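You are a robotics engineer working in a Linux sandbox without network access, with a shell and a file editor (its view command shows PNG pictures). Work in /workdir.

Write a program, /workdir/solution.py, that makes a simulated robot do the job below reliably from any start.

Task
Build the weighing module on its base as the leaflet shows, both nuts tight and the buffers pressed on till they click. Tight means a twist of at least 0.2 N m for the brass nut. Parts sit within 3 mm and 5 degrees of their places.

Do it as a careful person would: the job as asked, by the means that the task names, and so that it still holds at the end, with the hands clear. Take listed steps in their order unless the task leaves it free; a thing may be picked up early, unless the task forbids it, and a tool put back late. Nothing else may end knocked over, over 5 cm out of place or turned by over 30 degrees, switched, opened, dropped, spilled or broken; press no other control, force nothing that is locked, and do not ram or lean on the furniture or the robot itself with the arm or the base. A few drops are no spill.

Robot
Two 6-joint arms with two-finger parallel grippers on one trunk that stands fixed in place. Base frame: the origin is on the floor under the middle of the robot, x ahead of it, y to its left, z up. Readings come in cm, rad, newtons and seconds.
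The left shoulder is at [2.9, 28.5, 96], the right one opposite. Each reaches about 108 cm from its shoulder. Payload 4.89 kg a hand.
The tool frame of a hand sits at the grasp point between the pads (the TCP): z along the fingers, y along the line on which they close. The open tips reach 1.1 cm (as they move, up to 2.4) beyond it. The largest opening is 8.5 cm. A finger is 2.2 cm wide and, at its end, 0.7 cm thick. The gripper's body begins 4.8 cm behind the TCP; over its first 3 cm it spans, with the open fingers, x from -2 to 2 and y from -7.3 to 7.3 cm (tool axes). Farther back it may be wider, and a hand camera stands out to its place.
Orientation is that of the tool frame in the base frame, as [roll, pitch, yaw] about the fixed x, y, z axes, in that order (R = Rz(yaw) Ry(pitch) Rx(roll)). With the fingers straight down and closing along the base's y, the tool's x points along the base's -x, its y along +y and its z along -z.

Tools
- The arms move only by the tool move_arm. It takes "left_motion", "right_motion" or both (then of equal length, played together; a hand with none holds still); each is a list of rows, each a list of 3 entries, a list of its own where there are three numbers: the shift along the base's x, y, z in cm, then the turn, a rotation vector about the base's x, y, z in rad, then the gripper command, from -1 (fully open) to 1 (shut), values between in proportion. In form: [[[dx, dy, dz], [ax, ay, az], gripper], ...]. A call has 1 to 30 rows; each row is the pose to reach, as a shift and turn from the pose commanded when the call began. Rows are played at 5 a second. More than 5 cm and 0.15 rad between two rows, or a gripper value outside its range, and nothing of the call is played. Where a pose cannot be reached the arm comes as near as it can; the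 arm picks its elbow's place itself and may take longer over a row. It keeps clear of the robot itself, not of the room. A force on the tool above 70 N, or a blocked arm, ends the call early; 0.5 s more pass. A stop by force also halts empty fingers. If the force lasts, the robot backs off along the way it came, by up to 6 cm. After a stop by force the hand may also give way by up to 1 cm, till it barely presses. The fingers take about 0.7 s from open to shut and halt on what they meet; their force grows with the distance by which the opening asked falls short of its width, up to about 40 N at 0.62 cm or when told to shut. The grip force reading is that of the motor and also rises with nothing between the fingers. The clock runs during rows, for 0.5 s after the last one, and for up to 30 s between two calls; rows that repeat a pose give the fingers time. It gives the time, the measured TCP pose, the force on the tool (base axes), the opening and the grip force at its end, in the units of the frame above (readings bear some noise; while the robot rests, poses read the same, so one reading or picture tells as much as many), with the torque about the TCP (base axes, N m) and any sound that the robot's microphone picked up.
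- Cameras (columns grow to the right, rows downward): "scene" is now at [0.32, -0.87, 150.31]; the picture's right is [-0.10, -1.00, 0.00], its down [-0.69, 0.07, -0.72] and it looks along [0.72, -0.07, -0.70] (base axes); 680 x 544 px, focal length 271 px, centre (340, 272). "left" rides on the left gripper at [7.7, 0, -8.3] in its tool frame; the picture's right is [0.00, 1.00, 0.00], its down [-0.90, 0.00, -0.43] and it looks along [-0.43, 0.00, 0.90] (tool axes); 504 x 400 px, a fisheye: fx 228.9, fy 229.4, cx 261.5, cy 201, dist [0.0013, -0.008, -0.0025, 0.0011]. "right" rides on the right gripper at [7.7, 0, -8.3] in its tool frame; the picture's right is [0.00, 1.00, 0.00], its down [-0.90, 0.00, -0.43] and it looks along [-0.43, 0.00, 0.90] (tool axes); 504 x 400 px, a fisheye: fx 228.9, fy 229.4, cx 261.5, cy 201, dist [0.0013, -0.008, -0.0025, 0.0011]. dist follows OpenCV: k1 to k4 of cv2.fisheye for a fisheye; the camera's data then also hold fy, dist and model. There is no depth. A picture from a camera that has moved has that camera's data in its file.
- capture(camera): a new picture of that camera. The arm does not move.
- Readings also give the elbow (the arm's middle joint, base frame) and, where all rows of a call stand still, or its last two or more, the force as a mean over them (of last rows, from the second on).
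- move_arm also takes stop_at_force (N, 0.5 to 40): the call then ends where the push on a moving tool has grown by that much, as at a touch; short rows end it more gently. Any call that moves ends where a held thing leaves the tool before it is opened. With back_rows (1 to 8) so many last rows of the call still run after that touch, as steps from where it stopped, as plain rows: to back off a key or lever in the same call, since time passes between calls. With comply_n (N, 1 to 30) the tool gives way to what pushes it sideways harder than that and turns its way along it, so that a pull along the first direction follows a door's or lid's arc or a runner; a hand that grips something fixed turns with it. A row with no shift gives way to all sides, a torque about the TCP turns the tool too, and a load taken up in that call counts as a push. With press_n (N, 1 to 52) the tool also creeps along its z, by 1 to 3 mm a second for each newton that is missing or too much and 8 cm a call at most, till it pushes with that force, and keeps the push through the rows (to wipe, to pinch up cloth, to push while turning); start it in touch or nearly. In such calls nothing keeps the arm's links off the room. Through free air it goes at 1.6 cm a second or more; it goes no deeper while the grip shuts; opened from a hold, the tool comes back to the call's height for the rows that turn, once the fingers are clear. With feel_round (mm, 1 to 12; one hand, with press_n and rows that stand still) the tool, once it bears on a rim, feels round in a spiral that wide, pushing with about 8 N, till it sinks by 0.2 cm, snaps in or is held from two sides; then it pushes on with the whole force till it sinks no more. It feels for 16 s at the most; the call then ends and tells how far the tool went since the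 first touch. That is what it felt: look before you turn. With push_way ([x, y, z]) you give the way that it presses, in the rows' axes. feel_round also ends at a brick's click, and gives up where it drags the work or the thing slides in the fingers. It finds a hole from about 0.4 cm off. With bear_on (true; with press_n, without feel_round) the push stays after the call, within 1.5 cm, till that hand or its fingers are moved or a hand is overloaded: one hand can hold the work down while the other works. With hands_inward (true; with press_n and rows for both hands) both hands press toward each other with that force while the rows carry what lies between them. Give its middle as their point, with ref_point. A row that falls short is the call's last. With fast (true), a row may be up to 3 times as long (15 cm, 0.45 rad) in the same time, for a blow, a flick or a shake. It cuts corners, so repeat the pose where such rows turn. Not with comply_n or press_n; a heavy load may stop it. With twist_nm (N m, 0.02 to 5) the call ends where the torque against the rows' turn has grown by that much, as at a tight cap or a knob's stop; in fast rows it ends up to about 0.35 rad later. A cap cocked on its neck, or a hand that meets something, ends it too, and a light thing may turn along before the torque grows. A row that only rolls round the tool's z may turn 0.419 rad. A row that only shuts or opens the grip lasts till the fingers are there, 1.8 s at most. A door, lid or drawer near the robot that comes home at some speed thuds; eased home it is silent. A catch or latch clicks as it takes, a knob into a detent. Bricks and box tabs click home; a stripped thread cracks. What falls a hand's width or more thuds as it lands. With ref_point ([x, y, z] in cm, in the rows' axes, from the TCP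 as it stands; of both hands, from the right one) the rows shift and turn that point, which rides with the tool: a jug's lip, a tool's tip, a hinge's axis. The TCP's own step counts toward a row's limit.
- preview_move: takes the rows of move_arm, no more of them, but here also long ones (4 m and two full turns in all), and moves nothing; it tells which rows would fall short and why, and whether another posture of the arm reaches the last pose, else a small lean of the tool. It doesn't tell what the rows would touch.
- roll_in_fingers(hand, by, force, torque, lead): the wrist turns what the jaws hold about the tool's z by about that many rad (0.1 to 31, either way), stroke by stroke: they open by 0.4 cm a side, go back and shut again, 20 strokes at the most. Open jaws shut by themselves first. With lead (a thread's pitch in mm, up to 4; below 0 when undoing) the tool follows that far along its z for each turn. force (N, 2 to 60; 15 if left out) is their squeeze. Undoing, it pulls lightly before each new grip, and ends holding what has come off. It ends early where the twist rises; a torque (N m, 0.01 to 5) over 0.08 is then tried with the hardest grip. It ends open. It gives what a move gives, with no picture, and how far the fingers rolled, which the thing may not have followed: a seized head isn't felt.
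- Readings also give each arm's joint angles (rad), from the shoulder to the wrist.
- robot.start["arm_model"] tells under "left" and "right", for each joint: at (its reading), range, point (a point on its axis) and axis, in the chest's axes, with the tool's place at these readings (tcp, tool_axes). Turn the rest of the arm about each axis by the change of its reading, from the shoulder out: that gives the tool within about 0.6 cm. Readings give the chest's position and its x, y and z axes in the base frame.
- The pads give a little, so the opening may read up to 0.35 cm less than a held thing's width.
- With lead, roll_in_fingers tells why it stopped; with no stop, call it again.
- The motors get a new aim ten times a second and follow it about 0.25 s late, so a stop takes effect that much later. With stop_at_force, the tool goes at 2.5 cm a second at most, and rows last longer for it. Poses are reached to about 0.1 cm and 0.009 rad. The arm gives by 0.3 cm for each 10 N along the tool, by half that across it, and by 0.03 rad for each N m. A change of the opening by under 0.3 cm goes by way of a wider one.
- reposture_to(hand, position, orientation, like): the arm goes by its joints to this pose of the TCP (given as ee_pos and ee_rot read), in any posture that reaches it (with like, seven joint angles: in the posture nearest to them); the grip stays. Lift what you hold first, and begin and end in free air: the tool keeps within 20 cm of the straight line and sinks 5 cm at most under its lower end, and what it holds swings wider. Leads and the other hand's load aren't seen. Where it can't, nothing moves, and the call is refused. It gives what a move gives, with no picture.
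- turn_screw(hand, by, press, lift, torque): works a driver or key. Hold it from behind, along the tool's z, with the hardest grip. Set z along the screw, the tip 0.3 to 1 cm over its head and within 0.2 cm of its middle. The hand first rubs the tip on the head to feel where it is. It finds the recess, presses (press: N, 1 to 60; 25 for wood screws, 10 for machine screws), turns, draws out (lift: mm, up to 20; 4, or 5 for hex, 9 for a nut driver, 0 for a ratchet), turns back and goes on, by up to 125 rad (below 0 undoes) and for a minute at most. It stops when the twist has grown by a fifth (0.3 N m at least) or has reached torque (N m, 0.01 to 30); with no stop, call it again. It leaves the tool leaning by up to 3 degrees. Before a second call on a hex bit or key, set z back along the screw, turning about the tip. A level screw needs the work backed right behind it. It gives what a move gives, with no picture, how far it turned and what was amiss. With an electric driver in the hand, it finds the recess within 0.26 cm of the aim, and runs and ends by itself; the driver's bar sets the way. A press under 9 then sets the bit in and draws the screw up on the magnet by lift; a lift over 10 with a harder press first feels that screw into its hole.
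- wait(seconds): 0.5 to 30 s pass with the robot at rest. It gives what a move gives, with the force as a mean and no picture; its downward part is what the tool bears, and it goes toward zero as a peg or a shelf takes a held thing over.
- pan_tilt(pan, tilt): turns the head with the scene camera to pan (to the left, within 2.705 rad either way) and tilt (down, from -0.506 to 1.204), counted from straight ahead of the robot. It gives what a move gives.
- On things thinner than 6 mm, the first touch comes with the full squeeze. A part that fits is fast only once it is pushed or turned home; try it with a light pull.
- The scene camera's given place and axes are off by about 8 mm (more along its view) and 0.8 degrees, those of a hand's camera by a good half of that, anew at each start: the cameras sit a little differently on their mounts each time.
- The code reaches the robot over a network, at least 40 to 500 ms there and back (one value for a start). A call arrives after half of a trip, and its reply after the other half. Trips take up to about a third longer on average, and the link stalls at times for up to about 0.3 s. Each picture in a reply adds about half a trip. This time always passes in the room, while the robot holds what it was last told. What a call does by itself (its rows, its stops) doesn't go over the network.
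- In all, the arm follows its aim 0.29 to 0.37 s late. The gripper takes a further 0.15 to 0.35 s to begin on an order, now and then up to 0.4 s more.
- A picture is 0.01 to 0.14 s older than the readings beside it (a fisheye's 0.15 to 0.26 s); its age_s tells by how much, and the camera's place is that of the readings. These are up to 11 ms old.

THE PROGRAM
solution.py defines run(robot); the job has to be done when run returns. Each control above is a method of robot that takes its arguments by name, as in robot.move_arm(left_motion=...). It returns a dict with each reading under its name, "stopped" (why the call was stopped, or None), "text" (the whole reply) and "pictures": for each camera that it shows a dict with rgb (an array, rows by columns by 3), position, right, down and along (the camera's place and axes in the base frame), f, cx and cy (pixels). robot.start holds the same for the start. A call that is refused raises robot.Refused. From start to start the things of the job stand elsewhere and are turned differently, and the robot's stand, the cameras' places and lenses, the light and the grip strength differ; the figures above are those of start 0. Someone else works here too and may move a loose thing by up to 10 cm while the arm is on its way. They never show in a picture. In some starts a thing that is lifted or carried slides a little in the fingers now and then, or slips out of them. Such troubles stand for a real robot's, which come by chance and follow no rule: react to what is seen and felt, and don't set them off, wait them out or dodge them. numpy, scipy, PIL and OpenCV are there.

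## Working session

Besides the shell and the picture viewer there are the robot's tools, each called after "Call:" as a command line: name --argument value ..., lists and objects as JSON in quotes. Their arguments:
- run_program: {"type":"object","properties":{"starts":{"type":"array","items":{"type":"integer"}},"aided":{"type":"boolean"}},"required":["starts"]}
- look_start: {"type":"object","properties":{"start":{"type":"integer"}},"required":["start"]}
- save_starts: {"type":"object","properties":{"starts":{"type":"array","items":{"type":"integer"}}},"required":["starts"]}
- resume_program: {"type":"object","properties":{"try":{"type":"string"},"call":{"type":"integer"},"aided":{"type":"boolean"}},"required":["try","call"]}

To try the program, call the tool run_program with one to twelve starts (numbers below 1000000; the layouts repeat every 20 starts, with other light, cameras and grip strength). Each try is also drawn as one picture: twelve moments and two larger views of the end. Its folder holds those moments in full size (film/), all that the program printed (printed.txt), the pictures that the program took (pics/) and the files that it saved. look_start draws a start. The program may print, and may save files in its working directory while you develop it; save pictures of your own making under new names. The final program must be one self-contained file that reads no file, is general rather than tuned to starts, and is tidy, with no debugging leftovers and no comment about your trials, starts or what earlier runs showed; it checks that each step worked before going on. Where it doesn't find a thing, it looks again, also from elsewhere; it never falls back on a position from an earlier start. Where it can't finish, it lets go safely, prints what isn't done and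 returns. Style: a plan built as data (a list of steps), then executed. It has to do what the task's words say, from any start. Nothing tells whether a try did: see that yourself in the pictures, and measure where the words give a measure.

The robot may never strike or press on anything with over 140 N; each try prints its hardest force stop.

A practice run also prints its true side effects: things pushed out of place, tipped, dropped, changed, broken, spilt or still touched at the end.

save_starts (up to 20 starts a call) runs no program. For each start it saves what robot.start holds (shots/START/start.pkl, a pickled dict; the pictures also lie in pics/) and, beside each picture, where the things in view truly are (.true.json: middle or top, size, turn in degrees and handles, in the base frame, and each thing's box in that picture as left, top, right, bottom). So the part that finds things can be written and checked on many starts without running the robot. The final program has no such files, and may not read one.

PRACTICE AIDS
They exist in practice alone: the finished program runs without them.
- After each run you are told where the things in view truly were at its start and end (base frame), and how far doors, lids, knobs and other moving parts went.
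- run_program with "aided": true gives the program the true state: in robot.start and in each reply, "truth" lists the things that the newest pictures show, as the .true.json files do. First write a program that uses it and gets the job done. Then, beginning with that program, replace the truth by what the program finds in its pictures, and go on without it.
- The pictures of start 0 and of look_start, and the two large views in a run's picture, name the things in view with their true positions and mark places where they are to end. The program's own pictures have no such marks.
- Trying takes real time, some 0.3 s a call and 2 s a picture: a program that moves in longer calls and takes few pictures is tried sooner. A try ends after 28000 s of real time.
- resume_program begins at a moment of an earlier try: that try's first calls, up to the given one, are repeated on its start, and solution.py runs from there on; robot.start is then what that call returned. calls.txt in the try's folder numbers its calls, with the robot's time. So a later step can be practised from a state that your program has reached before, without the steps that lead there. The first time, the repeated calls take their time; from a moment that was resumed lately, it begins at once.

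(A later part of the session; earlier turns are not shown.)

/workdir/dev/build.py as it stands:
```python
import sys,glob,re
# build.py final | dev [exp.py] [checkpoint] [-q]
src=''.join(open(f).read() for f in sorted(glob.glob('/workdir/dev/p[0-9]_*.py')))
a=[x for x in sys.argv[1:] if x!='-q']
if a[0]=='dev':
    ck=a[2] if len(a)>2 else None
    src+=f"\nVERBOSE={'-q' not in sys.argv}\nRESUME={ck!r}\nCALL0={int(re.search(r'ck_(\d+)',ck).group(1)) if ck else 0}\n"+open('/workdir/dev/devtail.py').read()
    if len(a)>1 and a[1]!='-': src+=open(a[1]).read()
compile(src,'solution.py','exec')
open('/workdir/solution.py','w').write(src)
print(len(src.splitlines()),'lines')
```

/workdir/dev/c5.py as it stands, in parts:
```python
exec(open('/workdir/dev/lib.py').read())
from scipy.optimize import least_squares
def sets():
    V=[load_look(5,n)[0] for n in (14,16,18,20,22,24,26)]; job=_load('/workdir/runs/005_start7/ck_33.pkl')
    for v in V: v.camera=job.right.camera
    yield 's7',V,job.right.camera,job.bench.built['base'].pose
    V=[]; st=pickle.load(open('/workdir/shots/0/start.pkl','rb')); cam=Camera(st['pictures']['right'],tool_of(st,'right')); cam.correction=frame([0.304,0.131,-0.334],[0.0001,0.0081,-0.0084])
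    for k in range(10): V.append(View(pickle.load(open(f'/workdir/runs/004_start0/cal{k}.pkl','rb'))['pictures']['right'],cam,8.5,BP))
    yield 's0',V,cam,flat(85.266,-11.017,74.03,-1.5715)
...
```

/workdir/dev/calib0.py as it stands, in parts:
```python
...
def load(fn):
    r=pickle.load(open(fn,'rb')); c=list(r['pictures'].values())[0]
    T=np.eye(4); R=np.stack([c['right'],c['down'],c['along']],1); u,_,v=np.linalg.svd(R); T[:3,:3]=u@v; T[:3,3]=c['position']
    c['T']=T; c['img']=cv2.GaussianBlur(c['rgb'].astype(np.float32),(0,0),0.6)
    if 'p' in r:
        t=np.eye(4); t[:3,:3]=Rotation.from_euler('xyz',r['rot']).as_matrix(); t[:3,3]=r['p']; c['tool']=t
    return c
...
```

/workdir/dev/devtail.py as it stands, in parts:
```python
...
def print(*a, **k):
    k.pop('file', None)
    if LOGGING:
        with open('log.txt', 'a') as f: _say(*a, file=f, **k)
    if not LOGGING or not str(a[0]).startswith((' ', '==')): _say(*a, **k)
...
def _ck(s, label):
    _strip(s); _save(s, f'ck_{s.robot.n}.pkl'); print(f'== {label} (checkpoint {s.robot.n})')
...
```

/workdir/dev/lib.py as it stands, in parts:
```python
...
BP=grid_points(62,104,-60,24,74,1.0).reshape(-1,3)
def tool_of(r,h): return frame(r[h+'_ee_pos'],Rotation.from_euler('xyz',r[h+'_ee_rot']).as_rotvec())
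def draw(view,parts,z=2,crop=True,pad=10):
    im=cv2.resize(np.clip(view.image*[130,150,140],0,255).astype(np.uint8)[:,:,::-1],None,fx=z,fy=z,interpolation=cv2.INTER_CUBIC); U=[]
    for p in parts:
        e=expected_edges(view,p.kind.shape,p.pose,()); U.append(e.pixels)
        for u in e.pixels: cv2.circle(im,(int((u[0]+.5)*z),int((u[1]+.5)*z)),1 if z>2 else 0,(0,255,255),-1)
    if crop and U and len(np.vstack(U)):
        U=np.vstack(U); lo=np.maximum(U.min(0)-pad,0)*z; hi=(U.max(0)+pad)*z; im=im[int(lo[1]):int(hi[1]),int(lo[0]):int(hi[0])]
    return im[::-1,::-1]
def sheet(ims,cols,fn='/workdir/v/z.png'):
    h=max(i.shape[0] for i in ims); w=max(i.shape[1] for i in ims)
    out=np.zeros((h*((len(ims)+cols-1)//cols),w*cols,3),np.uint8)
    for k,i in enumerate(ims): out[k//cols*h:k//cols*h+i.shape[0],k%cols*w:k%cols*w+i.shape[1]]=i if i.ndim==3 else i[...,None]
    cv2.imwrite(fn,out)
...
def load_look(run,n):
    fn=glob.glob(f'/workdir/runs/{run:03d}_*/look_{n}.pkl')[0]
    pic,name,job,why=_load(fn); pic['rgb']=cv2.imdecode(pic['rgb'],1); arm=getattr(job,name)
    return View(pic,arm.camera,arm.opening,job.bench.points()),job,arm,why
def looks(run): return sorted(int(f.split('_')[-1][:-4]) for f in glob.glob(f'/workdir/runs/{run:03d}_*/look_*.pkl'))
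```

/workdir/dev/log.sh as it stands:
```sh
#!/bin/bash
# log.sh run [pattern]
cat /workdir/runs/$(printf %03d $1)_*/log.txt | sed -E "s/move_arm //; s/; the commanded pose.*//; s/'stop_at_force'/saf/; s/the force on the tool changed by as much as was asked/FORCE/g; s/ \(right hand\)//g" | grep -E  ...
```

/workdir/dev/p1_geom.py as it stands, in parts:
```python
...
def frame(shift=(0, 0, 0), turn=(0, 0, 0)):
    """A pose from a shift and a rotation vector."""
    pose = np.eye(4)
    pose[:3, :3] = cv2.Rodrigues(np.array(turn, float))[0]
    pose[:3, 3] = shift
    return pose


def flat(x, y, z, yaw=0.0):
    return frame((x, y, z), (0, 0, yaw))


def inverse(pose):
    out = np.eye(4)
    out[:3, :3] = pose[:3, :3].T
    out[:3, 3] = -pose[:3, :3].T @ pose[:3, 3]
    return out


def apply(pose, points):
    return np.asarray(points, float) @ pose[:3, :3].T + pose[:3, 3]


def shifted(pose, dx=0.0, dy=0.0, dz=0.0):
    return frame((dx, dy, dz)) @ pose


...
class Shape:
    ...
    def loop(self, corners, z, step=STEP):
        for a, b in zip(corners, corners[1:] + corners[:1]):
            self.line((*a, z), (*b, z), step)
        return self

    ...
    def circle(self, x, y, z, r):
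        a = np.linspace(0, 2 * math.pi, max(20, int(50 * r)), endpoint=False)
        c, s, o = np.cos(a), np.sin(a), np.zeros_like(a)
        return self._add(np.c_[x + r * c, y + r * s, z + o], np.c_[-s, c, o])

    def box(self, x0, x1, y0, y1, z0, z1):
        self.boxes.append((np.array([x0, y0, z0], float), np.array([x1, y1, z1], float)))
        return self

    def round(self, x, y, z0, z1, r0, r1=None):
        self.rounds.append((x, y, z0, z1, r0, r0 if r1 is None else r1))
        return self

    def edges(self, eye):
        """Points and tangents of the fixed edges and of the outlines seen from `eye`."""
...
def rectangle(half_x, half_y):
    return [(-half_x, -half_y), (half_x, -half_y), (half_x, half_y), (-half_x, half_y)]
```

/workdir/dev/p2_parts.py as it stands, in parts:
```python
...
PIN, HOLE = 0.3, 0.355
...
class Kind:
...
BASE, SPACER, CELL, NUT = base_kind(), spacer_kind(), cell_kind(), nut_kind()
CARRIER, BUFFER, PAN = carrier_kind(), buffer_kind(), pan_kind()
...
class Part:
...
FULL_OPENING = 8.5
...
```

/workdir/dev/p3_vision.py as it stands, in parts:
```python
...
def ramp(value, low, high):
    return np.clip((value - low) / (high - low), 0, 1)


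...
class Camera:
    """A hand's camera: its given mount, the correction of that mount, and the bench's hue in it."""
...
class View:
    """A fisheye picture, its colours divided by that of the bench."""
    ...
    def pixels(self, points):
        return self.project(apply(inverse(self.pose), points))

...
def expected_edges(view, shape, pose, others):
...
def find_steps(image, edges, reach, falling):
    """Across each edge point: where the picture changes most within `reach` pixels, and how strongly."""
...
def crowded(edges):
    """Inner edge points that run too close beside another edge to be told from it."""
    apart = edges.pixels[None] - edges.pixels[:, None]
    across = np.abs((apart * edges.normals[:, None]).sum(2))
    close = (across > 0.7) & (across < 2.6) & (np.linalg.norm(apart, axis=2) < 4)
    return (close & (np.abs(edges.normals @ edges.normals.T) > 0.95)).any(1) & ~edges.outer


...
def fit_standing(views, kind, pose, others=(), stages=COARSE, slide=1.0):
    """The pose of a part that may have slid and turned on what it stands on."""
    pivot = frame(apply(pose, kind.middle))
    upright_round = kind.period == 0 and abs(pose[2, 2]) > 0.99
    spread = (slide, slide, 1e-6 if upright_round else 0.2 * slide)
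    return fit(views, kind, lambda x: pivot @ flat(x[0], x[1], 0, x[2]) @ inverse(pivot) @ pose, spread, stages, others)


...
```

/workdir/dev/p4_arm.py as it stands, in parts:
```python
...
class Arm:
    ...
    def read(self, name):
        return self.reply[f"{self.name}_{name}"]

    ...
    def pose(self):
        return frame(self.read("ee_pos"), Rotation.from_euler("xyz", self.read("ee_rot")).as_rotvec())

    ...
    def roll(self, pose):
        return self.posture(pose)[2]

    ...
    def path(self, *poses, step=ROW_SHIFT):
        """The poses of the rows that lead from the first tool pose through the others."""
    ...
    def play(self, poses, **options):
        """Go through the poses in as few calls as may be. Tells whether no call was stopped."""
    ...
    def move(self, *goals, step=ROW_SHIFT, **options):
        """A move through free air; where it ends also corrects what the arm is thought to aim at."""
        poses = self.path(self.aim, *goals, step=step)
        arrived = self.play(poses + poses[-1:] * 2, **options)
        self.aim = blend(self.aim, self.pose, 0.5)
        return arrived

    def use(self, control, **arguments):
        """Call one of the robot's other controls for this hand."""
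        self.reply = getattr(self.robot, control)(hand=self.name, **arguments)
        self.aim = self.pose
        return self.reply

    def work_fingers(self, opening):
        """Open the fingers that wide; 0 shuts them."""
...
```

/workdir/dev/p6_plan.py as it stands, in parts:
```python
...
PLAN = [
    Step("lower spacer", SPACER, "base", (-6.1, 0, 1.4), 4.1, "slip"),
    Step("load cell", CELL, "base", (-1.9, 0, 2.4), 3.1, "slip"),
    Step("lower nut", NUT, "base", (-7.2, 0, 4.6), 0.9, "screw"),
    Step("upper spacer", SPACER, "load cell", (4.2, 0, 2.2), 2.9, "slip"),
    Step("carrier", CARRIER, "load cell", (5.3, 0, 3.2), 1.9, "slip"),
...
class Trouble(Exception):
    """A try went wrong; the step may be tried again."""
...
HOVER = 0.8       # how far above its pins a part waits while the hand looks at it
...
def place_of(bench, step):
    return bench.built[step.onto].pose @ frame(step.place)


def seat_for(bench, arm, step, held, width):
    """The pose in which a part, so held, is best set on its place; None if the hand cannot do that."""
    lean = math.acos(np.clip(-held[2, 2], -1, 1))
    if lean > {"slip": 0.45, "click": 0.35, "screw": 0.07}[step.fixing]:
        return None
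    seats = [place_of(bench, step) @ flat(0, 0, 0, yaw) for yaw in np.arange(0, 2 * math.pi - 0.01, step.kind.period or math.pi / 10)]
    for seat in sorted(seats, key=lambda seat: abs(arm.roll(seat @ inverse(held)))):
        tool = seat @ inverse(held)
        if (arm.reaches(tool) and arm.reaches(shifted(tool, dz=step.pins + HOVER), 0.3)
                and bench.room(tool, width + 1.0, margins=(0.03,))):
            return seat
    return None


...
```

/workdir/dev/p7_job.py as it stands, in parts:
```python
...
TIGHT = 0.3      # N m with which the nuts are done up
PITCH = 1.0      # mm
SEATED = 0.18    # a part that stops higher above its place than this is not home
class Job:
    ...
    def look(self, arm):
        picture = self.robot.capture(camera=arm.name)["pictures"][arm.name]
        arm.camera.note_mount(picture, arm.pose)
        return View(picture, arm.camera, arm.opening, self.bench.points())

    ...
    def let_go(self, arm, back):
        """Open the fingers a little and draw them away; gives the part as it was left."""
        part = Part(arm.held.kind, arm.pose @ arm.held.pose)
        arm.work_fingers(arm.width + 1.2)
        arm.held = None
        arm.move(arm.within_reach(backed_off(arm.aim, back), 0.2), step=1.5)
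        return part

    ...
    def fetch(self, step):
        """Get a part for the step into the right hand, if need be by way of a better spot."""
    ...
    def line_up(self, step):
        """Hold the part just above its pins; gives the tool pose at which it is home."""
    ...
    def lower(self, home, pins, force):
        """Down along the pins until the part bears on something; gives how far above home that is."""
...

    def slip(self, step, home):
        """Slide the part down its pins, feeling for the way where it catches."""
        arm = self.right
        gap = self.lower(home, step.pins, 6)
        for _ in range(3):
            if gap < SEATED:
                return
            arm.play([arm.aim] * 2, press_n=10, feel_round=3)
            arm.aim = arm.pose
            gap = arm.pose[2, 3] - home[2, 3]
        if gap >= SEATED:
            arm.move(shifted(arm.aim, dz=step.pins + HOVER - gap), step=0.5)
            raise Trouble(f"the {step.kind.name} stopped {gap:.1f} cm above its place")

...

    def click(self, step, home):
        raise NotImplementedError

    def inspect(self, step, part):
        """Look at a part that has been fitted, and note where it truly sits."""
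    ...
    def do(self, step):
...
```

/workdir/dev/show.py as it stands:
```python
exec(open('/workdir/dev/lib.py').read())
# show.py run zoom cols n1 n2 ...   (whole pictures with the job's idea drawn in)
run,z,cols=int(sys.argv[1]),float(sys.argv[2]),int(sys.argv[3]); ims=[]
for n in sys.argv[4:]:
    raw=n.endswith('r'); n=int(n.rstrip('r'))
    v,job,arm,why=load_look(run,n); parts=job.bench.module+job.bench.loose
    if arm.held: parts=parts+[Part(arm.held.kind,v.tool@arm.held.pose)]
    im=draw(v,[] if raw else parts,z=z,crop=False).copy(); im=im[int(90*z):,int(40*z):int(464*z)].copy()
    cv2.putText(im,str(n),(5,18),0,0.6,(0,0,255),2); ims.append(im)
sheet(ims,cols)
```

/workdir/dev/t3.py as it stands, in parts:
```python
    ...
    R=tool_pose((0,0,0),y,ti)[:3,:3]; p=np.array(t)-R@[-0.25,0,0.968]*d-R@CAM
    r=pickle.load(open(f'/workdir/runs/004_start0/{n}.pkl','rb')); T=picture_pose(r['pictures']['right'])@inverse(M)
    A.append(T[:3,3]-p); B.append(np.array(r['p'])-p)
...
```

Call:
resume_program --try "012_start7" --call 108 --aided true

```text
start 7: the program ran to its end; ended at 436 s after 27 calls; force stops 0; side effects: wm nut1 is still touched; picture: runs/013_start7/film.png
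truly, at the start (base frame, cm): spacer block middle [70.0, -30.5, 74.5], turned 149.0 degrees; load cell middle [74.5, 6.7, 76.5], turned 94.0 degrees; spacer block middle [68.7, -12.4, 74.5], turned 1.0 degrees; pan carrier middle [91.2, 9.5, 74.9], turned -82.0 degrees; weighing pan middle [86.8, -41.1, 75.0], turned 95.0 degrees; brass nut middle [96.1, -8.0, 74.8], turned 147.0 degrees; brass nut middle [66.7, -41.1, 74.8], turned 168.0 degrees; pan buffer middle [68.0, -25.2, 75.5], turned -111.0 degrees; pan buffer middle [69.2, -17.3, 75.5], turned -173.0 degrees; pan buffer middle [90.2, -24.4, 75.5], turned 154.0 degrees; pan buffer middle [77.2, -43.3, 75.5], turned -11.0 degrees; module base middle [85.2, -11.0, 76.7], turned -90.0 degrees; white plug middle [70.1, -65.0, 74.7], turned -90.0 degrees; yellow plug middle [66.2, -70.0, 74.7], turned -90.0 degrees
truly, at the end (base frame, cm): spacer block middle [85.1, -4.9, 75.9], turned -90.0 degrees; load cell middle [85.2, -9.0, 78.9], turned -89.0 degrees; spacer block middle [68.7, -12.4, 74.5], turned 1.0 degrees; pan carrier middle [91.2, 9.5, 74.9], turned -82.0 degrees; weighing pan middle [86.8, -41.1, 75.0], turned 95.0 degrees; brass nut middle [85.2, -3.8, 79.4], turned 172.0 degrees; pan buffer middle [68.0, -25.2, 75.5], turned -111.0 degrees; pan buffer middle [69.2, -17.3, 75.5], turned -173.0 degrees; pan buffer middle [90.2, -24.4, 75.5], turned 154.0 degrees; pan buffer middle [77.2, -43.3, 75.5], turned -11.0 degrees; module base middle [85.2, -11.0, 76.7], turned -90.0 degrees; leaflet middle [113.1, -11.0, 87.3], turned -90.0 degrees
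start [0.13 0.04 0.07] yaw 41.3 4.05 [0.0, 0.01, -0.02] the twist at the wrist rose to the torque asked for [('load ', [85.2, -9.0, 78.9], -89.0), ('brass', [85.2, -3.8, 79.4], 175.0)]
shut [0.12 0.05 0.08] yaw 41.3 2.61 [-0.15, -0.23, -0.02]  [('load ', [85.2, -9.0, 78.9], -89.0), ('brass', [85.2, -3.8, 79.4], 175.0)]
twist [0.12 0.05 0.08] yaw 37.6 2.63 [0.01, 0.01, 0.37]  [('load ', [85.2, -9.0, 78.9], -89.0), ('brass', [85.2, -3.8, 79.4], 175.0)]
twist [0.12 0.05 0.08] yaw 33.0 2.63 [0.13, 0.0, 0.44]  [('load ', [85.2, -9.0, 78.9], -89.0), ('brass', [85.2, -3.8, 79.4], 172.0)]
twist [0.12 0.05 0.07] yaw 28.5 2.68 [0.19, 0.12, 0.35]  [('load ', [85.2, -9.0, 78.9], -89.0), ('brass', [85.2, -3.8, 79.4], 170.0)]
twist [0.12 0.06 0.06] yaw 23.6 2.68 [-0.12, -0.03, 0.41]  [('load ', [85.2, -9.0, 78.9], -89.0), ('brass', [85.2, -3.8, 79.4], 170.0)]
twist [0.12 0.06 0.06] yaw 19.0 2.68 [0.03, 0.02, 0.32]  [('load ', [85.2, -9.0, 78.9], -89.0), ('brass', [85.2, -3.8, 79.4], 170.0)]
twist [0.11 0.07 0.05] yaw 14.1 2.68 [-0.02, 0.01, 0.22]  [('load ', [85.2, -9.0, 78.9], -89.0), ('brass', [85.2, -3.8, 79.4], 170.0)]
twist [0.1  0.07 0.04] yaw 9.2 2.64 [0.0, 0.02, 0.04]  [('load ', [85.2, -9.0, 78.9], -89.0), ('brass', [85.2, -3.8, 79.4], 170.0)]
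twist [0.12 0.08 0.04] yaw 5.2 2.58 [0.08, 0.01, 0.24]  [('load ', [85.2, -9.0, 78.9], -89.0), ('brass', [85.2, -3.8, 79.4], 169.0)]
twist [0.08 0.07 0.04] yaw 1.1 2.67 [0.16, -0.01, 0.42]  [('load ', [85.2, -9.0, 78.9], -89.0), ('brass', [85.2, -3.8, 79.4], 169.0)]
back [0.12 0.07 0.04] yaw 3.3 2.6 [-0.12, -0.11, 0.03]  [('load ', [85.2, -9.0, 78.9], -89.0), ('brass', [85.2, -3.8, 79.4], 169.0)]
back [0.12 0.07 0.05] yaw 6.2 2.6 [0.19, 0.0, -0.37]  [('load ', [85.2, -9.0, 78.9], -89.0), ('brass', [85.2, -3.8, 79.4], 170.0)]
back [0.13 0.07 0.06] yaw 9.5 2.66 [-0.19, -0.13, -0.29]  [('load ', [85.2, -9.0, 78.9], -89.0), ('brass', [85.2, -3.8, 79.4], 172.0)]
calls 135 pictures 14 cpu 0.671132808
```

```bash
cd /workdir; dev/log.sh 13 'TEXT .|==' 500
```

```text
(no output)
```

```bash
cd /workdir/dev
python - <<'E'
s=open('p7_job.py').read()
a=s.index("    def slip("); b=s.index("    def click(")
s=s[:a]+'''    def ease_on(self, step, home, depth):
        """Slide the part down its pins to `depth` above home, feeling for the way where it catches."""
        arm = self.right
        gap = self.lower(home, step.pins, 6)
        for _ in range(3):
            if gap >= depth:
                arm.press(10, feel_round=3)
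                gap = arm.pose[2, 3] - home[2, 3]
        if gap >= depth:
            arm.move(shifted(arm.aim, dz=step.pins + HOVER - gap), step=0.5)
            raise Trouble(f"the {step.kind.name} stopped {gap:.1f} cm above its place")

    def slip(self, step, home):
        self.ease_on(step, home, SEATED)

    def holds_fast(self):
        """Pull lightly at the part in the fingers."""
        arm = self.right
        start = arm.pose
        stuck = not arm.play(arm.path(start, shifted(start, dz=0.7), step=0.08), stop_at_force=6)
        return stuck and arm.pose[2, 3] - start[2, 3] < 0.25

    def screw(self, step, home):
        arm = self.right
        self.ease_on(step, home, step.pins - 0.17)
        turn = arm.roll(arm.aim) + Arm.WRIST_LIMIT - 0.3
        arm.press(5, [arm.aim @ flat(0, 0, 0, angle) for angle in np.arange(0.25, turn, 0.25)], twist_nm=0.15)
        if not self.holds_fast():
            arm.move(shifted(home, dz=step.pins + HOVER), step=0.5)
            raise Trouble("the nut did not take its thread")
        for _ in range(4):
            stopped = arm.use("roll_in_fingers", by=31, lead=PITCH, torque=TIGHT)["stopped"]
            if stopped:
                break
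        arm.grip = 1 - 2 * arm.opening / FULL_OPENING
        arm.work_fingers(0)
        arm.play([arm.aim @ flat(0, 0, 0, angle) for angle in np.arange(0.02, 0.5, 0.02)], twist_nm=TIGHT)

'''+s[b:]
open('p7_job.py','w').write(s)
s=open('p4_arm.py').read()
s=s.replace('''    def use(self''','''    def press(self, force, poses=None, **options):
        """Push along the fingers with that force, standing still or while going through the poses."""
        unstopped = self.play(poses or [self.aim] * 2, press_n=force, **options)
        self.aim = self.pose
        return unstopped

    def use(self''')
open('p4_arm.py','w').write(s)
s=open('p6_plan.py').read()
s=s.replace('''    for seat in sorted(seats, key=lambda seat: abs(arm.roll(seat @ inverse(held)))):''','''    roll = 2.2 if step.fixing == "screw" else 0.0
    for seat in sorted(seats, key=lambda seat: abs(arm.roll(seat @ inverse(held)) - roll)):''')
open('p6_plan.py','w').write(s)
E
grep -n "count = next" p4_arm.py
cat > e4.py <<'E'
def experiment(job):
    st=PLAN[2]; arm=job.right; home=job.home
    seat=home@arm.held.pose
    arm.grip=0
    job.let_go(arm,4); job.inspect(st,Part(NUT,seat))
    for st in PLAN[3:6]: job.do(st)
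    st=PLAN[6]; _ck(job,'buffer'); job.fetch(st); job.home=job.line_up(st); _ck(job,'over pin')
E
python build.py dev e4.py /workdir/runs/012_start7/ck_108.pkl
```

```text
86:            count = next((k for k, pose in enumerate(poses[:30]) if norm(turn_between(self.aim, pose)) > 2.8), 30)
1472 lines
```

Call:
resume_program --try "012_start7" --call 108

```text
start 7: the program ran to its end; ended at 738 s after 84 calls; force stops 0; side effects: wm buffer0 is still touched; picture: runs/014_start7/film.png
truly, at the start (base frame, cm): spacer block middle [70.0, -30.5, 74.5], turned 149.0 degrees; load cell middle [74.5, 6.7, 76.5], turned 94.0 degrees; spacer block middle [68.7, -12.4, 74.5], turned 1.0 degrees; pan carrier middle [91.2, 9.5, 74.9], turned -82.0 degrees; weighing pan middle [86.8, -41.1, 75.0], turned 95.0 degrees; brass nut middle [96.1, -8.0, 74.8], turned 147.0 degrees; brass nut middle [66.7, -41.1, 74.8], turned 168.0 degrees; pan buffer middle [68.0, -25.2, 75.5], turned -111.0 degrees; pan buffer middle [69.2, -17.3, 75.5], turned -173.0 degrees; pan buffer middle [90.2, -24.4, 75.5], turned 154.0 degrees; pan buffer middle [77.2, -43.3, 75.5], turned -11.0 degrees; module base middle [85.2, -11.0, 76.7], turned -90.0 degrees; white plug middle [70.1, -65.0, 74.7], turned -90.0 degrees; yellow plug middle [66.2, -70.0, 74.7], turned -90.0 degrees
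truly, at the end (base frame, cm): spacer block middle [85.1, -4.9, 75.9], turned -90.0 degrees; load cell middle [85.2, -9.0, 78.9], turned -89.0 degrees; spacer block middle [85.2, -13.2, 79.1], turned -90.0 degrees; pan carrier middle [85.3, -14.3, 80.5], turned -87.0 degrees; weighing pan middle [86.8, -41.1, 75.0], turned 95.0 degrees; brass nut middle [85.2, -14.2, 81.4], turned -89.0 degrees; brass nut middle [85.2, -3.8, 79.4], turned 175.0 degrees; pan buffer middle [80.4, -9.5, 83.6], turned -88.0 degrees; pan buffer middle [69.2, -17.3, 75.5], turned -173.0 degrees; pan buffer middle [90.2, -24.4, 75.5], turned 154.0 degrees; pan buffer middle [77.2, -43.3, 75.5], turned -11.0 degrees; module base middle [85.2, -11.0, 76.7], turned -90.0 degrees; leaflet middle [113.1, -11.0, 87.3], turned -90.0 degrees
calls 192 pictures 20 cpu 9.907850681
```

```bash
cd /workdir; dev/log.sh 14 'calib|loose|==|choose|sight [TF]|pick|hold m|gap|since|inspect .* in|!!|roll|twist' 330
```

```text
  inspect lower nut in base frame (-7.26,0.05,4.60) yaw 126.1 tilt 0.0 world (85.18,-3.74,78.62) yaw 36.2 tilt 0.0
== upper spacer (checkpoint 111)
  choose right direct spacer block (68.63,-12.36,74.02) yaw 0.6 tilt 0.0 cost 0.50 lean 0.00 w 4.4 open 6.2
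  sight True (68.65,-12.33,74.02) yaw 1.0 tilt 0.0
  sight True (68.65,-12.26,74.02) yaw 0.7 tilt 0.0
  pick True 4.38
== line_up upper spacer (checkpoint 119)
  hold moved [0.069 0.029 0.016] [ 0.     0.004 -0.002] agree 0.79 0.80
  lower gap 1.61
     TEXT the right tool went since the first touch: [0.07, 0.02, -1.59] | stopped in row 2: it sank and bears again, or is held from two sides
  inspect upper spacer in base frame (2.14,0.05,4.60) yaw 0.5 tilt 0.0 world (85.19,-13.14,78.62) yaw -89.4 tilt 0.0
== carrier (checkpoint 127)
  choose right direct pan carrier (91.21,9.63,74.02) yaw 98.1 tilt 0.0 cost 2.84 lean 0.20 w 1.6 open 3.4
  sight True (91.27,9.58,74.02) yaw 97.6 tilt 0.0
  sight True (91.31,9.63,74.02) yaw 98.2 tilt 0.0
  pick True 1.59
== line_up carrier (checkpoint 135)
  hold moved [ 0.083  0.09  -0.061] [-0.004  0.001 -0.005] agree 0.83 0.51
  lower gap 1.78
     TEXT the right tool went since the first touch: [0.26, -0.15, -2.31] | stopped in row 2: it sank and bears again, or is held from two sides
  inspect carrier in base frame (3.17,0.18,5.60) yaw -176.8 tilt 0.0 world (85.32,-14.17,79.62) yaw 93.3 tilt 0.0
== upper nut (checkpoint 143)
  choose right direct brass nut (78.37,-65.18,74.02) yaw 0.0 tilt 0.0 cost 0.02 lean 0.00 w 2.65 open 4.5
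  sight False (78.37,-65.18,74.02) yaw 0.0 tilt 0.0
  choose right MOVE brass nut (96.11,-7.84,74.02) yaw -0.0 tilt 0.0 cost 0.81 lean 0.20 w 2.65 open 4.5
  sight True (96.17,-7.90,74.02) yaw 0.0 tilt 0.0
  sight True (96.22,-7.89,74.02) yaw 0.0 tilt 0.0
  pick True 2.63
  hold moved [-0.008  0.04  -0.009] [ 0.    -0.001 -0.   ] agree 0.89 0.64
  choose right direct brass nut (85.50,-27.00,74.02) yaw 0.0 tilt 0.0 cost 0.00 lean 0.00 w 2.65 open 4.5
  sight True (85.34,-27.12,74.02) yaw 0.0 tilt 0.0
  sight True (85.34,-27.10,74.02) yaw 0.0 tilt 0.0
  pick True 2.67
== line_up upper nut (checkpoint 166)
  hold moved [-0.045  0.025 -0.005] [-0. -0.  0.] agree 0.84 0.66
  lower gap 0.57
  [171] t=549.1 r n=11 {'press_n': 5, 'twist_nm': 0.15} p=[85.28, -14.22, 83.87] r=[-3.138, 0.005, 2.913] F=[1.5, -0.4, 4.3] M=[-0.01, 0.08, 0.02] w=2.67 g=40.8  
  [172] t=551.5 r n=8 {'press_n': 5, 'twist_nm': 0.15} p=[85.21, -14.27, 83.82] r=[-3.142, 0.005, 0.909] F=[-2.2, -2.0, 3.6] M=[0.01, 0.05, 0.02] w=2.67 g=41.1  
  [174] t=619.7 roll_in_fingers r n=0 {'hand': 'right', 'by': 31, 'lead': 1.0, 'torque': 0.3} p=[85.28, -14.21, 83.63] r=[-3.14, 0.002, 0.735] F=[-0.04, -0.15, -0.14] M=[-0.01, -0.02, 0.0] w=4.1 g=0.0  {'fingers rolled': 15.882, 'strokes': 6}
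     TEXT fingers rolled: 15.882 | strokes: 6
  [175] t=683.7 roll_in_fingers r n=0 {'hand': 'right', 'by': 31, 'lead': 1.0, 'torque': 0.3} p=[85.26, -14.25, 83.39] r=[-3.124, 0.005, 0.749] F=[0.33, -0.02, -0.04] M=[0.0, 0.02, 0.0] w=4.1 g=0.0  {'fingers rolled': 15.708, 'strokes': 6}
     TEXT fingers rolled: 15.708 | strokes: 6
  [176] t=709.5 roll_in_fingers r n=0 {'hand': 'right', 'by': 31, 'lead': 1.0, 'torque': 0.3} p=[85.23, -14.23, 83.38] r=[3.14, -0.014, 2.909] F=[0.07, 0.08, 0.04] M=[-0.01, 0.03, 0.02] w=4.04 g=0.0 the twist at the wrist rose to the torque asked for {'fingers rolled': 1.902, 'strokes': 3}
     TEXT fingers rolled: 1.902 | strokes: 3 | stopped: the twist at the wrist rose to the torque asked for
  [178] t=712.6 r n=24 {'twist_nm': 0.3} p=[85.23, -14.23, 83.38] r=[3.14, -0.014, 2.888] F=[-0.2, 0.3, -0.8] M=[-0.14, 0.08, -0.17] w=2.62 g=40.5 stopped in row 3: the torque grew by the amount asked
  inspect upper nut in base frame (3.21,0.10,6.60) yaw -126.0 tilt 0.0 world (85.25,-14.21,80.62) yaw 144.1 tilt 0.0
== buffer (checkpoint 181)
  choose right direct pan buffer (67.94,-25.26,74.02) yaw -0.0 tilt 0.0 cost 0.01 lean 0.00 w 1.78 open 3.6
  sight True (68.08,-25.20,74.02) yaw -0.0 tilt 0.0
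  sight True (68.07,-25.18,74.02) yaw -0.0 tilt 0.0
  pick True 1.77
== line_up buffer 1 (checkpoint 189)
  hold moved [-0.111  0.042  0.008] [ 0.    -0.001  0.   ] agree 0.81 0.65
== over pin (checkpoint 192)
```

```bash
cd /workdir; dev/log.sh 14 '\[(13[5-9]|14[0-3]|17[6-9])\]' 250; cd dev; python show.py 14 2 2 143 191
```

```text
  [135] t=466.5 r n=5  p=[88.56, 4.27, 78.83] r=[-3.14, 0.199, -3.007] F=[-0.32, 0.04, -1.52] M=[-0.09, 0.04, 0.02] w=1.59 g=41.1  
  [136] t=470.4 r n=15  p=[81.79, -19.32, 85.02] r=[3.14, 0.195, -3.136] F=[-0.12, 0.1, -1.75] M=[-0.07, 0.07, 0.02] w=1.59 g=40.8  
  [137] look right for measure_hold
  [138] t=472.0 r n=3  p=[81.91, -19.3, 84.76] r=[-3.14, 0.202, 3.14] F=[0.35, 0.15, -1.71] M=[-0.09, 0.06, 0.0] w=1.59 g=40.7  
  [139] t=474.8 r n=19 {saf: 6} p=[81.95, -19.44, 84.12] r=[3.138, 0.206, 3.138] F=[0.0, 0.1, -2.0] M=[-0.06, 0.06, -0.02] w=1.59 g=41.0 stopped in row 10: FORCE
  [140] t=480.5 r n=2 {'press_n': 10, 'feel_round': 3} p=[82.34, -19.61, 81.76] r=[3.025, 0.27, -3.105] F=[-2.36, -1.4, 3.23] M=[-0.11, 0.0, 0.05] w=1.64 g=40.8 stopped in row 2: it sank and bears again, or is held from two sides
  [141] t=482.1 r n=2  p=[82.33, -19.58, 81.63] r=[3.024, 0.272, -3.107] F=[-0.5, -0.06, 0.65] M=[-0.01, -0.04, 0.02] w=2.85 g=0.0  
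  [142] t=484.1 r n=6  p=[81.08, -20.26, 86.42] r=[3.024, 0.272, -3.107] F=[-0.19, 0.2, 0.16] M=[0.01, 0.0, -0.02] w=2.85 g=0.1  
  [143] look right for inspect
  [176] t=709.5 roll_in_fingers r n=0 {'hand': 'right', 'by': 31, 'lead': 1.0, 'torque': 0.3} p=[85.23, -14.23, 83.38] r=[3.14, -0.014, 2.909] F=[0.07, 0.08, 0.04] M=[-0.01, 0.03, 0.02] w=4.04 g=0.0 the twist at the wrist rose to the torque asked for
  [177] t=711.4 r n=2  p=[85.23, -14.23, 83.38] r=[3.14, -0.014, 2.909] F=[-0.21, 0.01, 0.1] M=[0.06, -0.07, 0.0] w=2.62 g=40.9  
  [178] t=712.6 r n=24 {'twist_nm': 0.3} p=[85.23, -14.23, 83.38] r=[3.14, -0.014, 2.888] F=[-0.2, 0.3, -0.8] M=[-0.14, 0.08, -0.17] w=2.62 g=40.5 stopped in row 3: the torque grew by the amount asked
  [179] t=714.2 r n=2  p=[85.23, -14.23, 83.38] r=[3.14, -0.014, 2.899] F=[0.1, 0.23, 0.24] M=[0.0, 0.02, 0.0] w=3.83 g=0.1  
```

View /workdir/v/z.png

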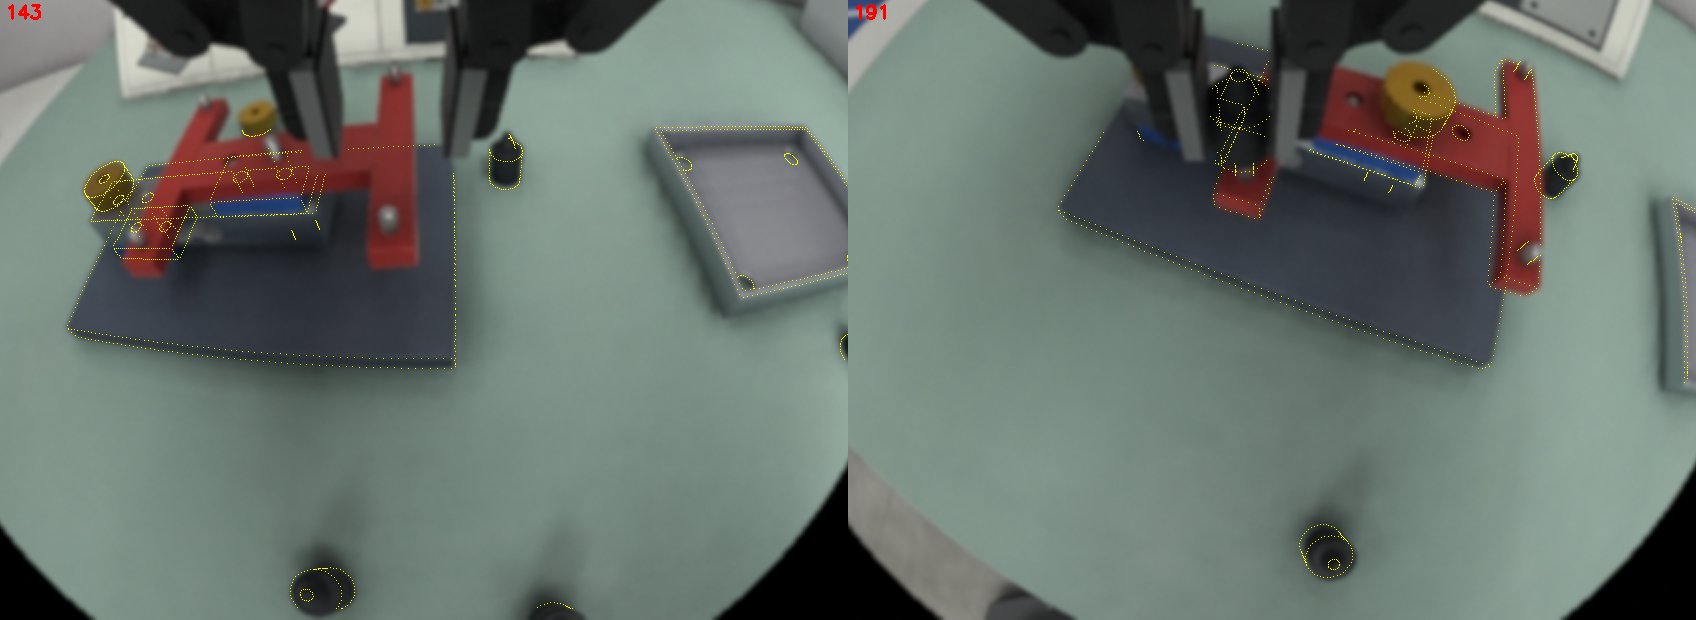

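```bash
cd /workdir/dev; cat > e5.py <<'E'
def experiment(job):
    st=PLAN[6]; arm=job.right; home=job.home
    def rep(l): print(l,(arm.pose[:3,3]-home[:3,3]).round(2),arm.opening,arm.reply.get('right_mean force') or arm.read('ft_force'),arm.read('moment'),(arm.reply['stopped'] or '')[-40:],[k for k in arm.reply if not k.startswith(('left','right','chest','head'))][4:])
    gap=job.lower(home,st.pins,5); rep('lower')
    job.look(arm)
    arm.press(8,feel_round=3); rep('feel')
    job.look(arm)
    for k in range(14):
        arm.play([shifted(arm.aim,dz=-0.15)]*3); rep('push')
        if arm.read('ft_force')[2]>40: break
    job.look(arm)
    print(arm.reply['text'][-300:])
    arm.aim=arm.pose; arm.play([arm.aim]*3); rep('relax')
    print('fast',job.holds_fast()); rep('pull')
    job.let_go(arm,4); job.inspect(st,Part(BUFFER,place_of(job.bench,st)))
    _ck(job,'done')
E
python build.py dev e5.py /workdir/runs/014_start7/ck_192.pkl
```

```text
1481 lines
```

Call:
resume_program --try "014_start7" --call 192

```text
start 7: the program ran to its end; ended at 646 s after 23 calls; force stops 0; side effects: wm cell is still touched; picture: runs/015_start7/film.png
truly, at the start (base frame, cm): spacer block middle [70.0, -30.5, 74.5], turned 149.0 degrees; load cell middle [74.5, 6.7, 76.5], turned 94.0 degrees; spacer block middle [68.7, -12.4, 74.5], turned 1.0 degrees; pan carrier middle [91.2, 9.5, 74.9], turned -82.0 degrees; weighing pan middle [86.8, -41.1, 75.0], turned 95.0 degrees; brass nut middle [96.1, -8.0, 74.8], turned 147.0 degrees; brass nut middle [66.7, -41.1, 74.8], turned 168.0 degrees; pan buffer middle [68.0, -25.2, 75.5], turned -111.0 degrees; pan buffer middle [69.2, -17.3, 75.5], turned -173.0 degrees; pan buffer middle [90.2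, -24.4, 75.5], turned 154.0 degrees; pan buffer middle [77.2, -43.3, 75.5], turned -11.0 degrees; module base middle [85.2, -11.0, 76.7], turned -90.0 degrees; white plug middle [70.1, -65.0, 74.7], turned -90.0 degrees; yellow plug middle [66.2, -70.0, 74.7], turned -90.0 degrees
truly, at the end (base frame, cm): spacer block middle [84.8, -5.1, 75.9], turned -89.0 degrees; load cell middle [84.8, -9.3, 79.0], turned -91.0 degrees; spacer block middle [84.7, -13.3, 79.1], turned -92.0 degrees; pan carrier middle [91.1, 9.1, 74.9], turned -81.0 degrees; weighing pan middle [86.8, -41.1, 75.0], turned 95.0 degrees; brass nut middle [84.9, -4.0, 79.4], turned 178.0 degrees; pan buffer middle [68.0, -25.2, 75.5], turned -111.0 degrees; pan buffer middle [69.2, -17.3, 75.5], turned -173.0 degrees; pan buffer middle [90.2, -24.4, 75.5], turned 154.0 degrees; pan buffer middle [77.2, -43.3, 75.5], turned -11.0 degrees; module base middle [84.9, -11.2, 76.7], turned -89.0 degrees; leaflet middle [113.1, -11.0, 87.3], turned -90.0 degrees
lower [ 6.8   0.45 -0.07] 0.01 [0.5, 1.0, 0.1] [-0.04, 0.01, -0.03]  []
feel [ 7.36  0.42 -5.69] 0.01 [-1.29, -0.5, 6.44] [0.04, 0.12, 0.03]  ['pictures']
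push [ 7.36  0.42 -5.69] 0.01 [-2.84, -1.12, 10.51] [0.04, 0.14, -0.01]  []
push [ 7.37  0.42 -5.69] 0.01 [-3.47, -1.32, 13.9] [0.04, 0.18, 0.02]  []
push [ 7.37  0.42 -5.7 ] 0.01 [-4.38, -1.87, 16.12] [0.03, 0.24, 0.02]  []
push [ 7.37  0.42 -5.7 ] 0.01 [-4.65, -1.53, 17.63] [0.05, 0.25, 0.04]  []
push [ 7.37  0.42 -5.7 ] 0.01 [-5.21, -2.33, 21.13] [0.05, 0.32, 0.04]  []
push [ 7.37  0.42 -5.7 ] 0.01 [-6.11, -2.63, 23.8] [0.06, 0.37, 0.04]  []
push [ 7.37  0.42 -5.7 ] 0.01 [-6.96, -2.93, 25.89] [0.01, 0.39, 0.02]  []
push [ 7.37  0.42 -5.7 ] 0.01 [-7.54, -2.99, 29.35] [0.04, 0.46, 0.04]  []
push [ 7.37  0.42 -5.7 ] 0.01 [-8.41, -3.32, 31.54] [0.05, 0.51, 0.03]  []
push [ 7.37  0.42 -5.7 ] 0.01 [-9.14, -3.72, 34.5] [0.0, 0.53, 0.03]  []
push [ 7.39  0.42 -5.71] 0.01 [-13.37, -4.31, 38.05] [0.06, 0.67, 0.05]  []
push [ 7.38  0.42 -5.71] 0.01 [-11.19, -4.6, 39.64] [0.02, 0.61, 0.09]  []
push [ 7.39  0.42 -5.71] 0.01 [-14.37, -4.87, 41.54] [0.03, 0.72, 0.07]  []
oint angles: [0.244, 1.176, 0.0, 0.67, 1.871, 1.627, 0.595]
right_elbow: [43.99, -31.78, 112.48]
right joints allow a turn about the tool's z of: [2.443, -3.665]
chest position: [-0.12, 0.02, 96.0]
chest axes: [[1.0, 0.0, 0.0015], [0.0, 1.0, 0.0], [-0.0015, 0.0, 1.0]]
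head pan, tilt: [-0.113, 0.782]
relax [ 7.39  0.42 -5.71] 0.01 [-14.67, -4.92, 41.67] [0.04, 0.7, 0.07]  []
fast False
pull [ 7.38  0.42 -5.7 ] 0.01 [-7.1, -3.1, 30.1] [0.06, 0.47, 0.09]  []
calls 215 pictures 4 cpu 0.82433531
```

```bash
cd /workdir; dev/log.sh 15 'TEXT .|==|inspect|look' 330
```

```text
  [194] look right for experiment
     TEXT the right tool went since the first touch: [0.43, 0.07, -3.18]
  [196] look right for experiment
  [210] look right for experiment
  [215] look right for inspect
  inspect buffer 1 in base frame (-1.48,-4.61,6.60) yaw -176.8 tilt 0.0 world (80.53,-9.53,80.62) yaw 93.3 tilt 0.0
== done (checkpoint 215)
```

```bash
cd /workdir/dev
cat > dims.py <<'E'
exec(open('/workdir/dev/lib.py').read())
def old_views(names,hand,corr):
    st=pickle.load(open('/workdir/shots/0/start.pkl','rb')); cam=Camera(st['pictures'][hand],tool_of(st,hand)); cam.correction=corr
    return [View(pickle.load(open(f'/workdir/runs/004_start0/{n}.pkl','rb'))['pictures'][hand],cam,8.5,BP) for n in names]
RC=frame([0.325,0.13,-0.43],[-0.001,0.007,-0.008]); LC=frame([0.019,-0.116,0.393],[-0.006,0.002,-0.008])
def fitdims(items,make,d0,sd,reaches=(3,2,1.5,1.5),zs=0.03,z=4,show=None,cols=4):
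    """items: (view,pose); every item has its own x,y,z,yaw"""
    names=list(d0); n=len(names); x=np.zeros(n+4*len(items)); spread=np.r_[[sd.get(k,0.2) for k in names],[1,1,zs,.1]*len(items)]
    D=lambda x:{k:d0[k]+x[i] for i,k in enumerate(names)}
    P=lambda x,i:shifted(items[i][1],*x[n+4*i:n+4*i+3])@flat(0,0,0,x[n+4*i+3])
    for reach in reaches:
        rows=[];res=[];W=[]
        for i,(v,_) in enumerate(items):
            sh=make(D(x)); pose=P(x,i); eye=apply(inverse(pose),v.pose[:3,3]); allp=sh.edges(eye)[0]
            e=expected_edges(v,sh,pose,()); idx=np.array([np.abs(allp-p).sum(1).argmin() for p in e.points])
            off,s=find_steps(v.image,e,reach,False); w=ramp(s,0.025,0.1)*~crowded(e); J=np.zeros((len(idx),len(x)))
            for j in list(range(n))+list(range(n+4*i,n+4*i+4)):
                y=x.copy(); y[j]+=1e-4; q=make(D(y)).edges(eye)[0]
                if len(q)!=len(allp): y[j]-=2e-4; q=make(D(y)).edges(eye)[0]
                J[:,j]=((v.pixels(apply(P(y,i),q[idx]))-e.pixels)*e.normals).sum(1)/(y[j]-x[j])
            rows.append(J);res.append(-off);W.append(w)
        J=np.vstack(rows);r=np.concatenate(res);w=np.concatenate(W);pr=np.diag(0.3**2*5/spread**2);st=np.zeros(len(x))
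        for k in(1,.5,.3,.3):
            T=(w/(1+((r+J@st)/(k*reach))**2))[:,None]*J; H=T.T@J+pr; st=-np.linalg.solve(H,T.T@r+pr@x)
        x=x+st
    err=np.sqrt(np.diag(np.linalg.inv(H)))*0.3*2
    print({k:f'{v:.3f}±{err[i]:.2f}' for i,(k,v) in enumerate(D(x).items())},'mad %.2f'%np.median(np.abs(r+J@st)[w>.5])); print(x[n:].reshape(-1,4).T)
    K=Kind('x','steel',make(D(x)),0,[])
    return [draw(items[i][0],[Part(K,P(x,i))],z=z) for i in (show or [])]
E
cat > c6.py <<'E'
exec(open('/workdir/dev/dims.py').read())
print(looks(9),looks(14))
V=old_views(['cell%d'%k for k in range(6)],'left',LC); P=flat(74.1,14,74,math.radians(-130))
items=[(v,fit_standing([v],CELL,P)) for v in V]
for n in (73,76):
    try: v,job,arm,_=load_look(9,n)
    except: continue
    items.append((v,flat(74.38,6.76,74.02,math.radians(94.2))))
v,job,arm,_=load_look(9,87); items.append((v,flat(85.2,-9.02,76.42,math.radians(-89.7))))
def cell(d):
    s=Shape().loop(rectangle(d['hx'],d['hy']),2.2).box(-d['hx'],d['hx'],-d['hy'],d['hy'],0,2.2)
    s.circle(d['h1'],0,2.2,d['r']).circle(d['h2'],0,2.2,d['r'])
    s.round(d['dw'],0,2.2,3.6,PIN).round(d['st'],0,2.2,5.0,PIN)
    s.loop([(d['p0'],-d['py']),(d['p1'],-d['py']),(d['p1'],d['py']),(d['p0'],d['py'])],2.2+d['pz'])
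    return s
ims=fitdims(items,cell,dict(hx=6.7,hy=1.5,h1=-5.3,h2=-3.1,r=.35,dw=3.1,st=5.3,p0=-1.6,p1=1.6,py=1.25,pz=0.05),dict(hx=.03,hy=.03),reaches=(4,3,2,1.5,1.5),show=[0,1,3,5],z=3)
sheet(ims,2)
E
python c6.py
```

```text
[3, 5, 8, 10, 12, 14, 16, 18, 20, 22, 24, 26, 35, 37, 39, 58, 61, 65, 70, 73, 76, 81, 87, 90, 93, 97] [111, 114, 117, 121, 127, 130, 133, 137, 143, 146, 148, 151, 155, 161, 164, 168, 181, 184, 187, 191]
{'hx': '6.724±0.01', 'hy': '1.515±0.00', 'h1': '-5.204±0.01', 'h2': '-3.001±0.01', 'r': '0.336±0.00', 'dw': '3.022±0.01', 'st': '5.241±0.01', 'p0': '-1.607±0.01', 'p1': '1.627±0.01', 'py': '1.220±0.00', 'pz': '0.147±0.01'} mad 0.24
[[ 0.012  0.008 -0.015 -0.022 -0.027 -0.028 -0.01  -0.021 -0.016]
 [ 0.006  0.021 -0.036 -0.055 -0.037 -0.014 -0.03  -0.004 -0.006]
 [-0.015 -0.06  -0.02  -0.015 -0.056 -0.013  0.046  0.06   0.08 ]
 [ 0.001 -0.001 -0.    -0.     0.001  0.     0.002  0.003  0.005]]
```

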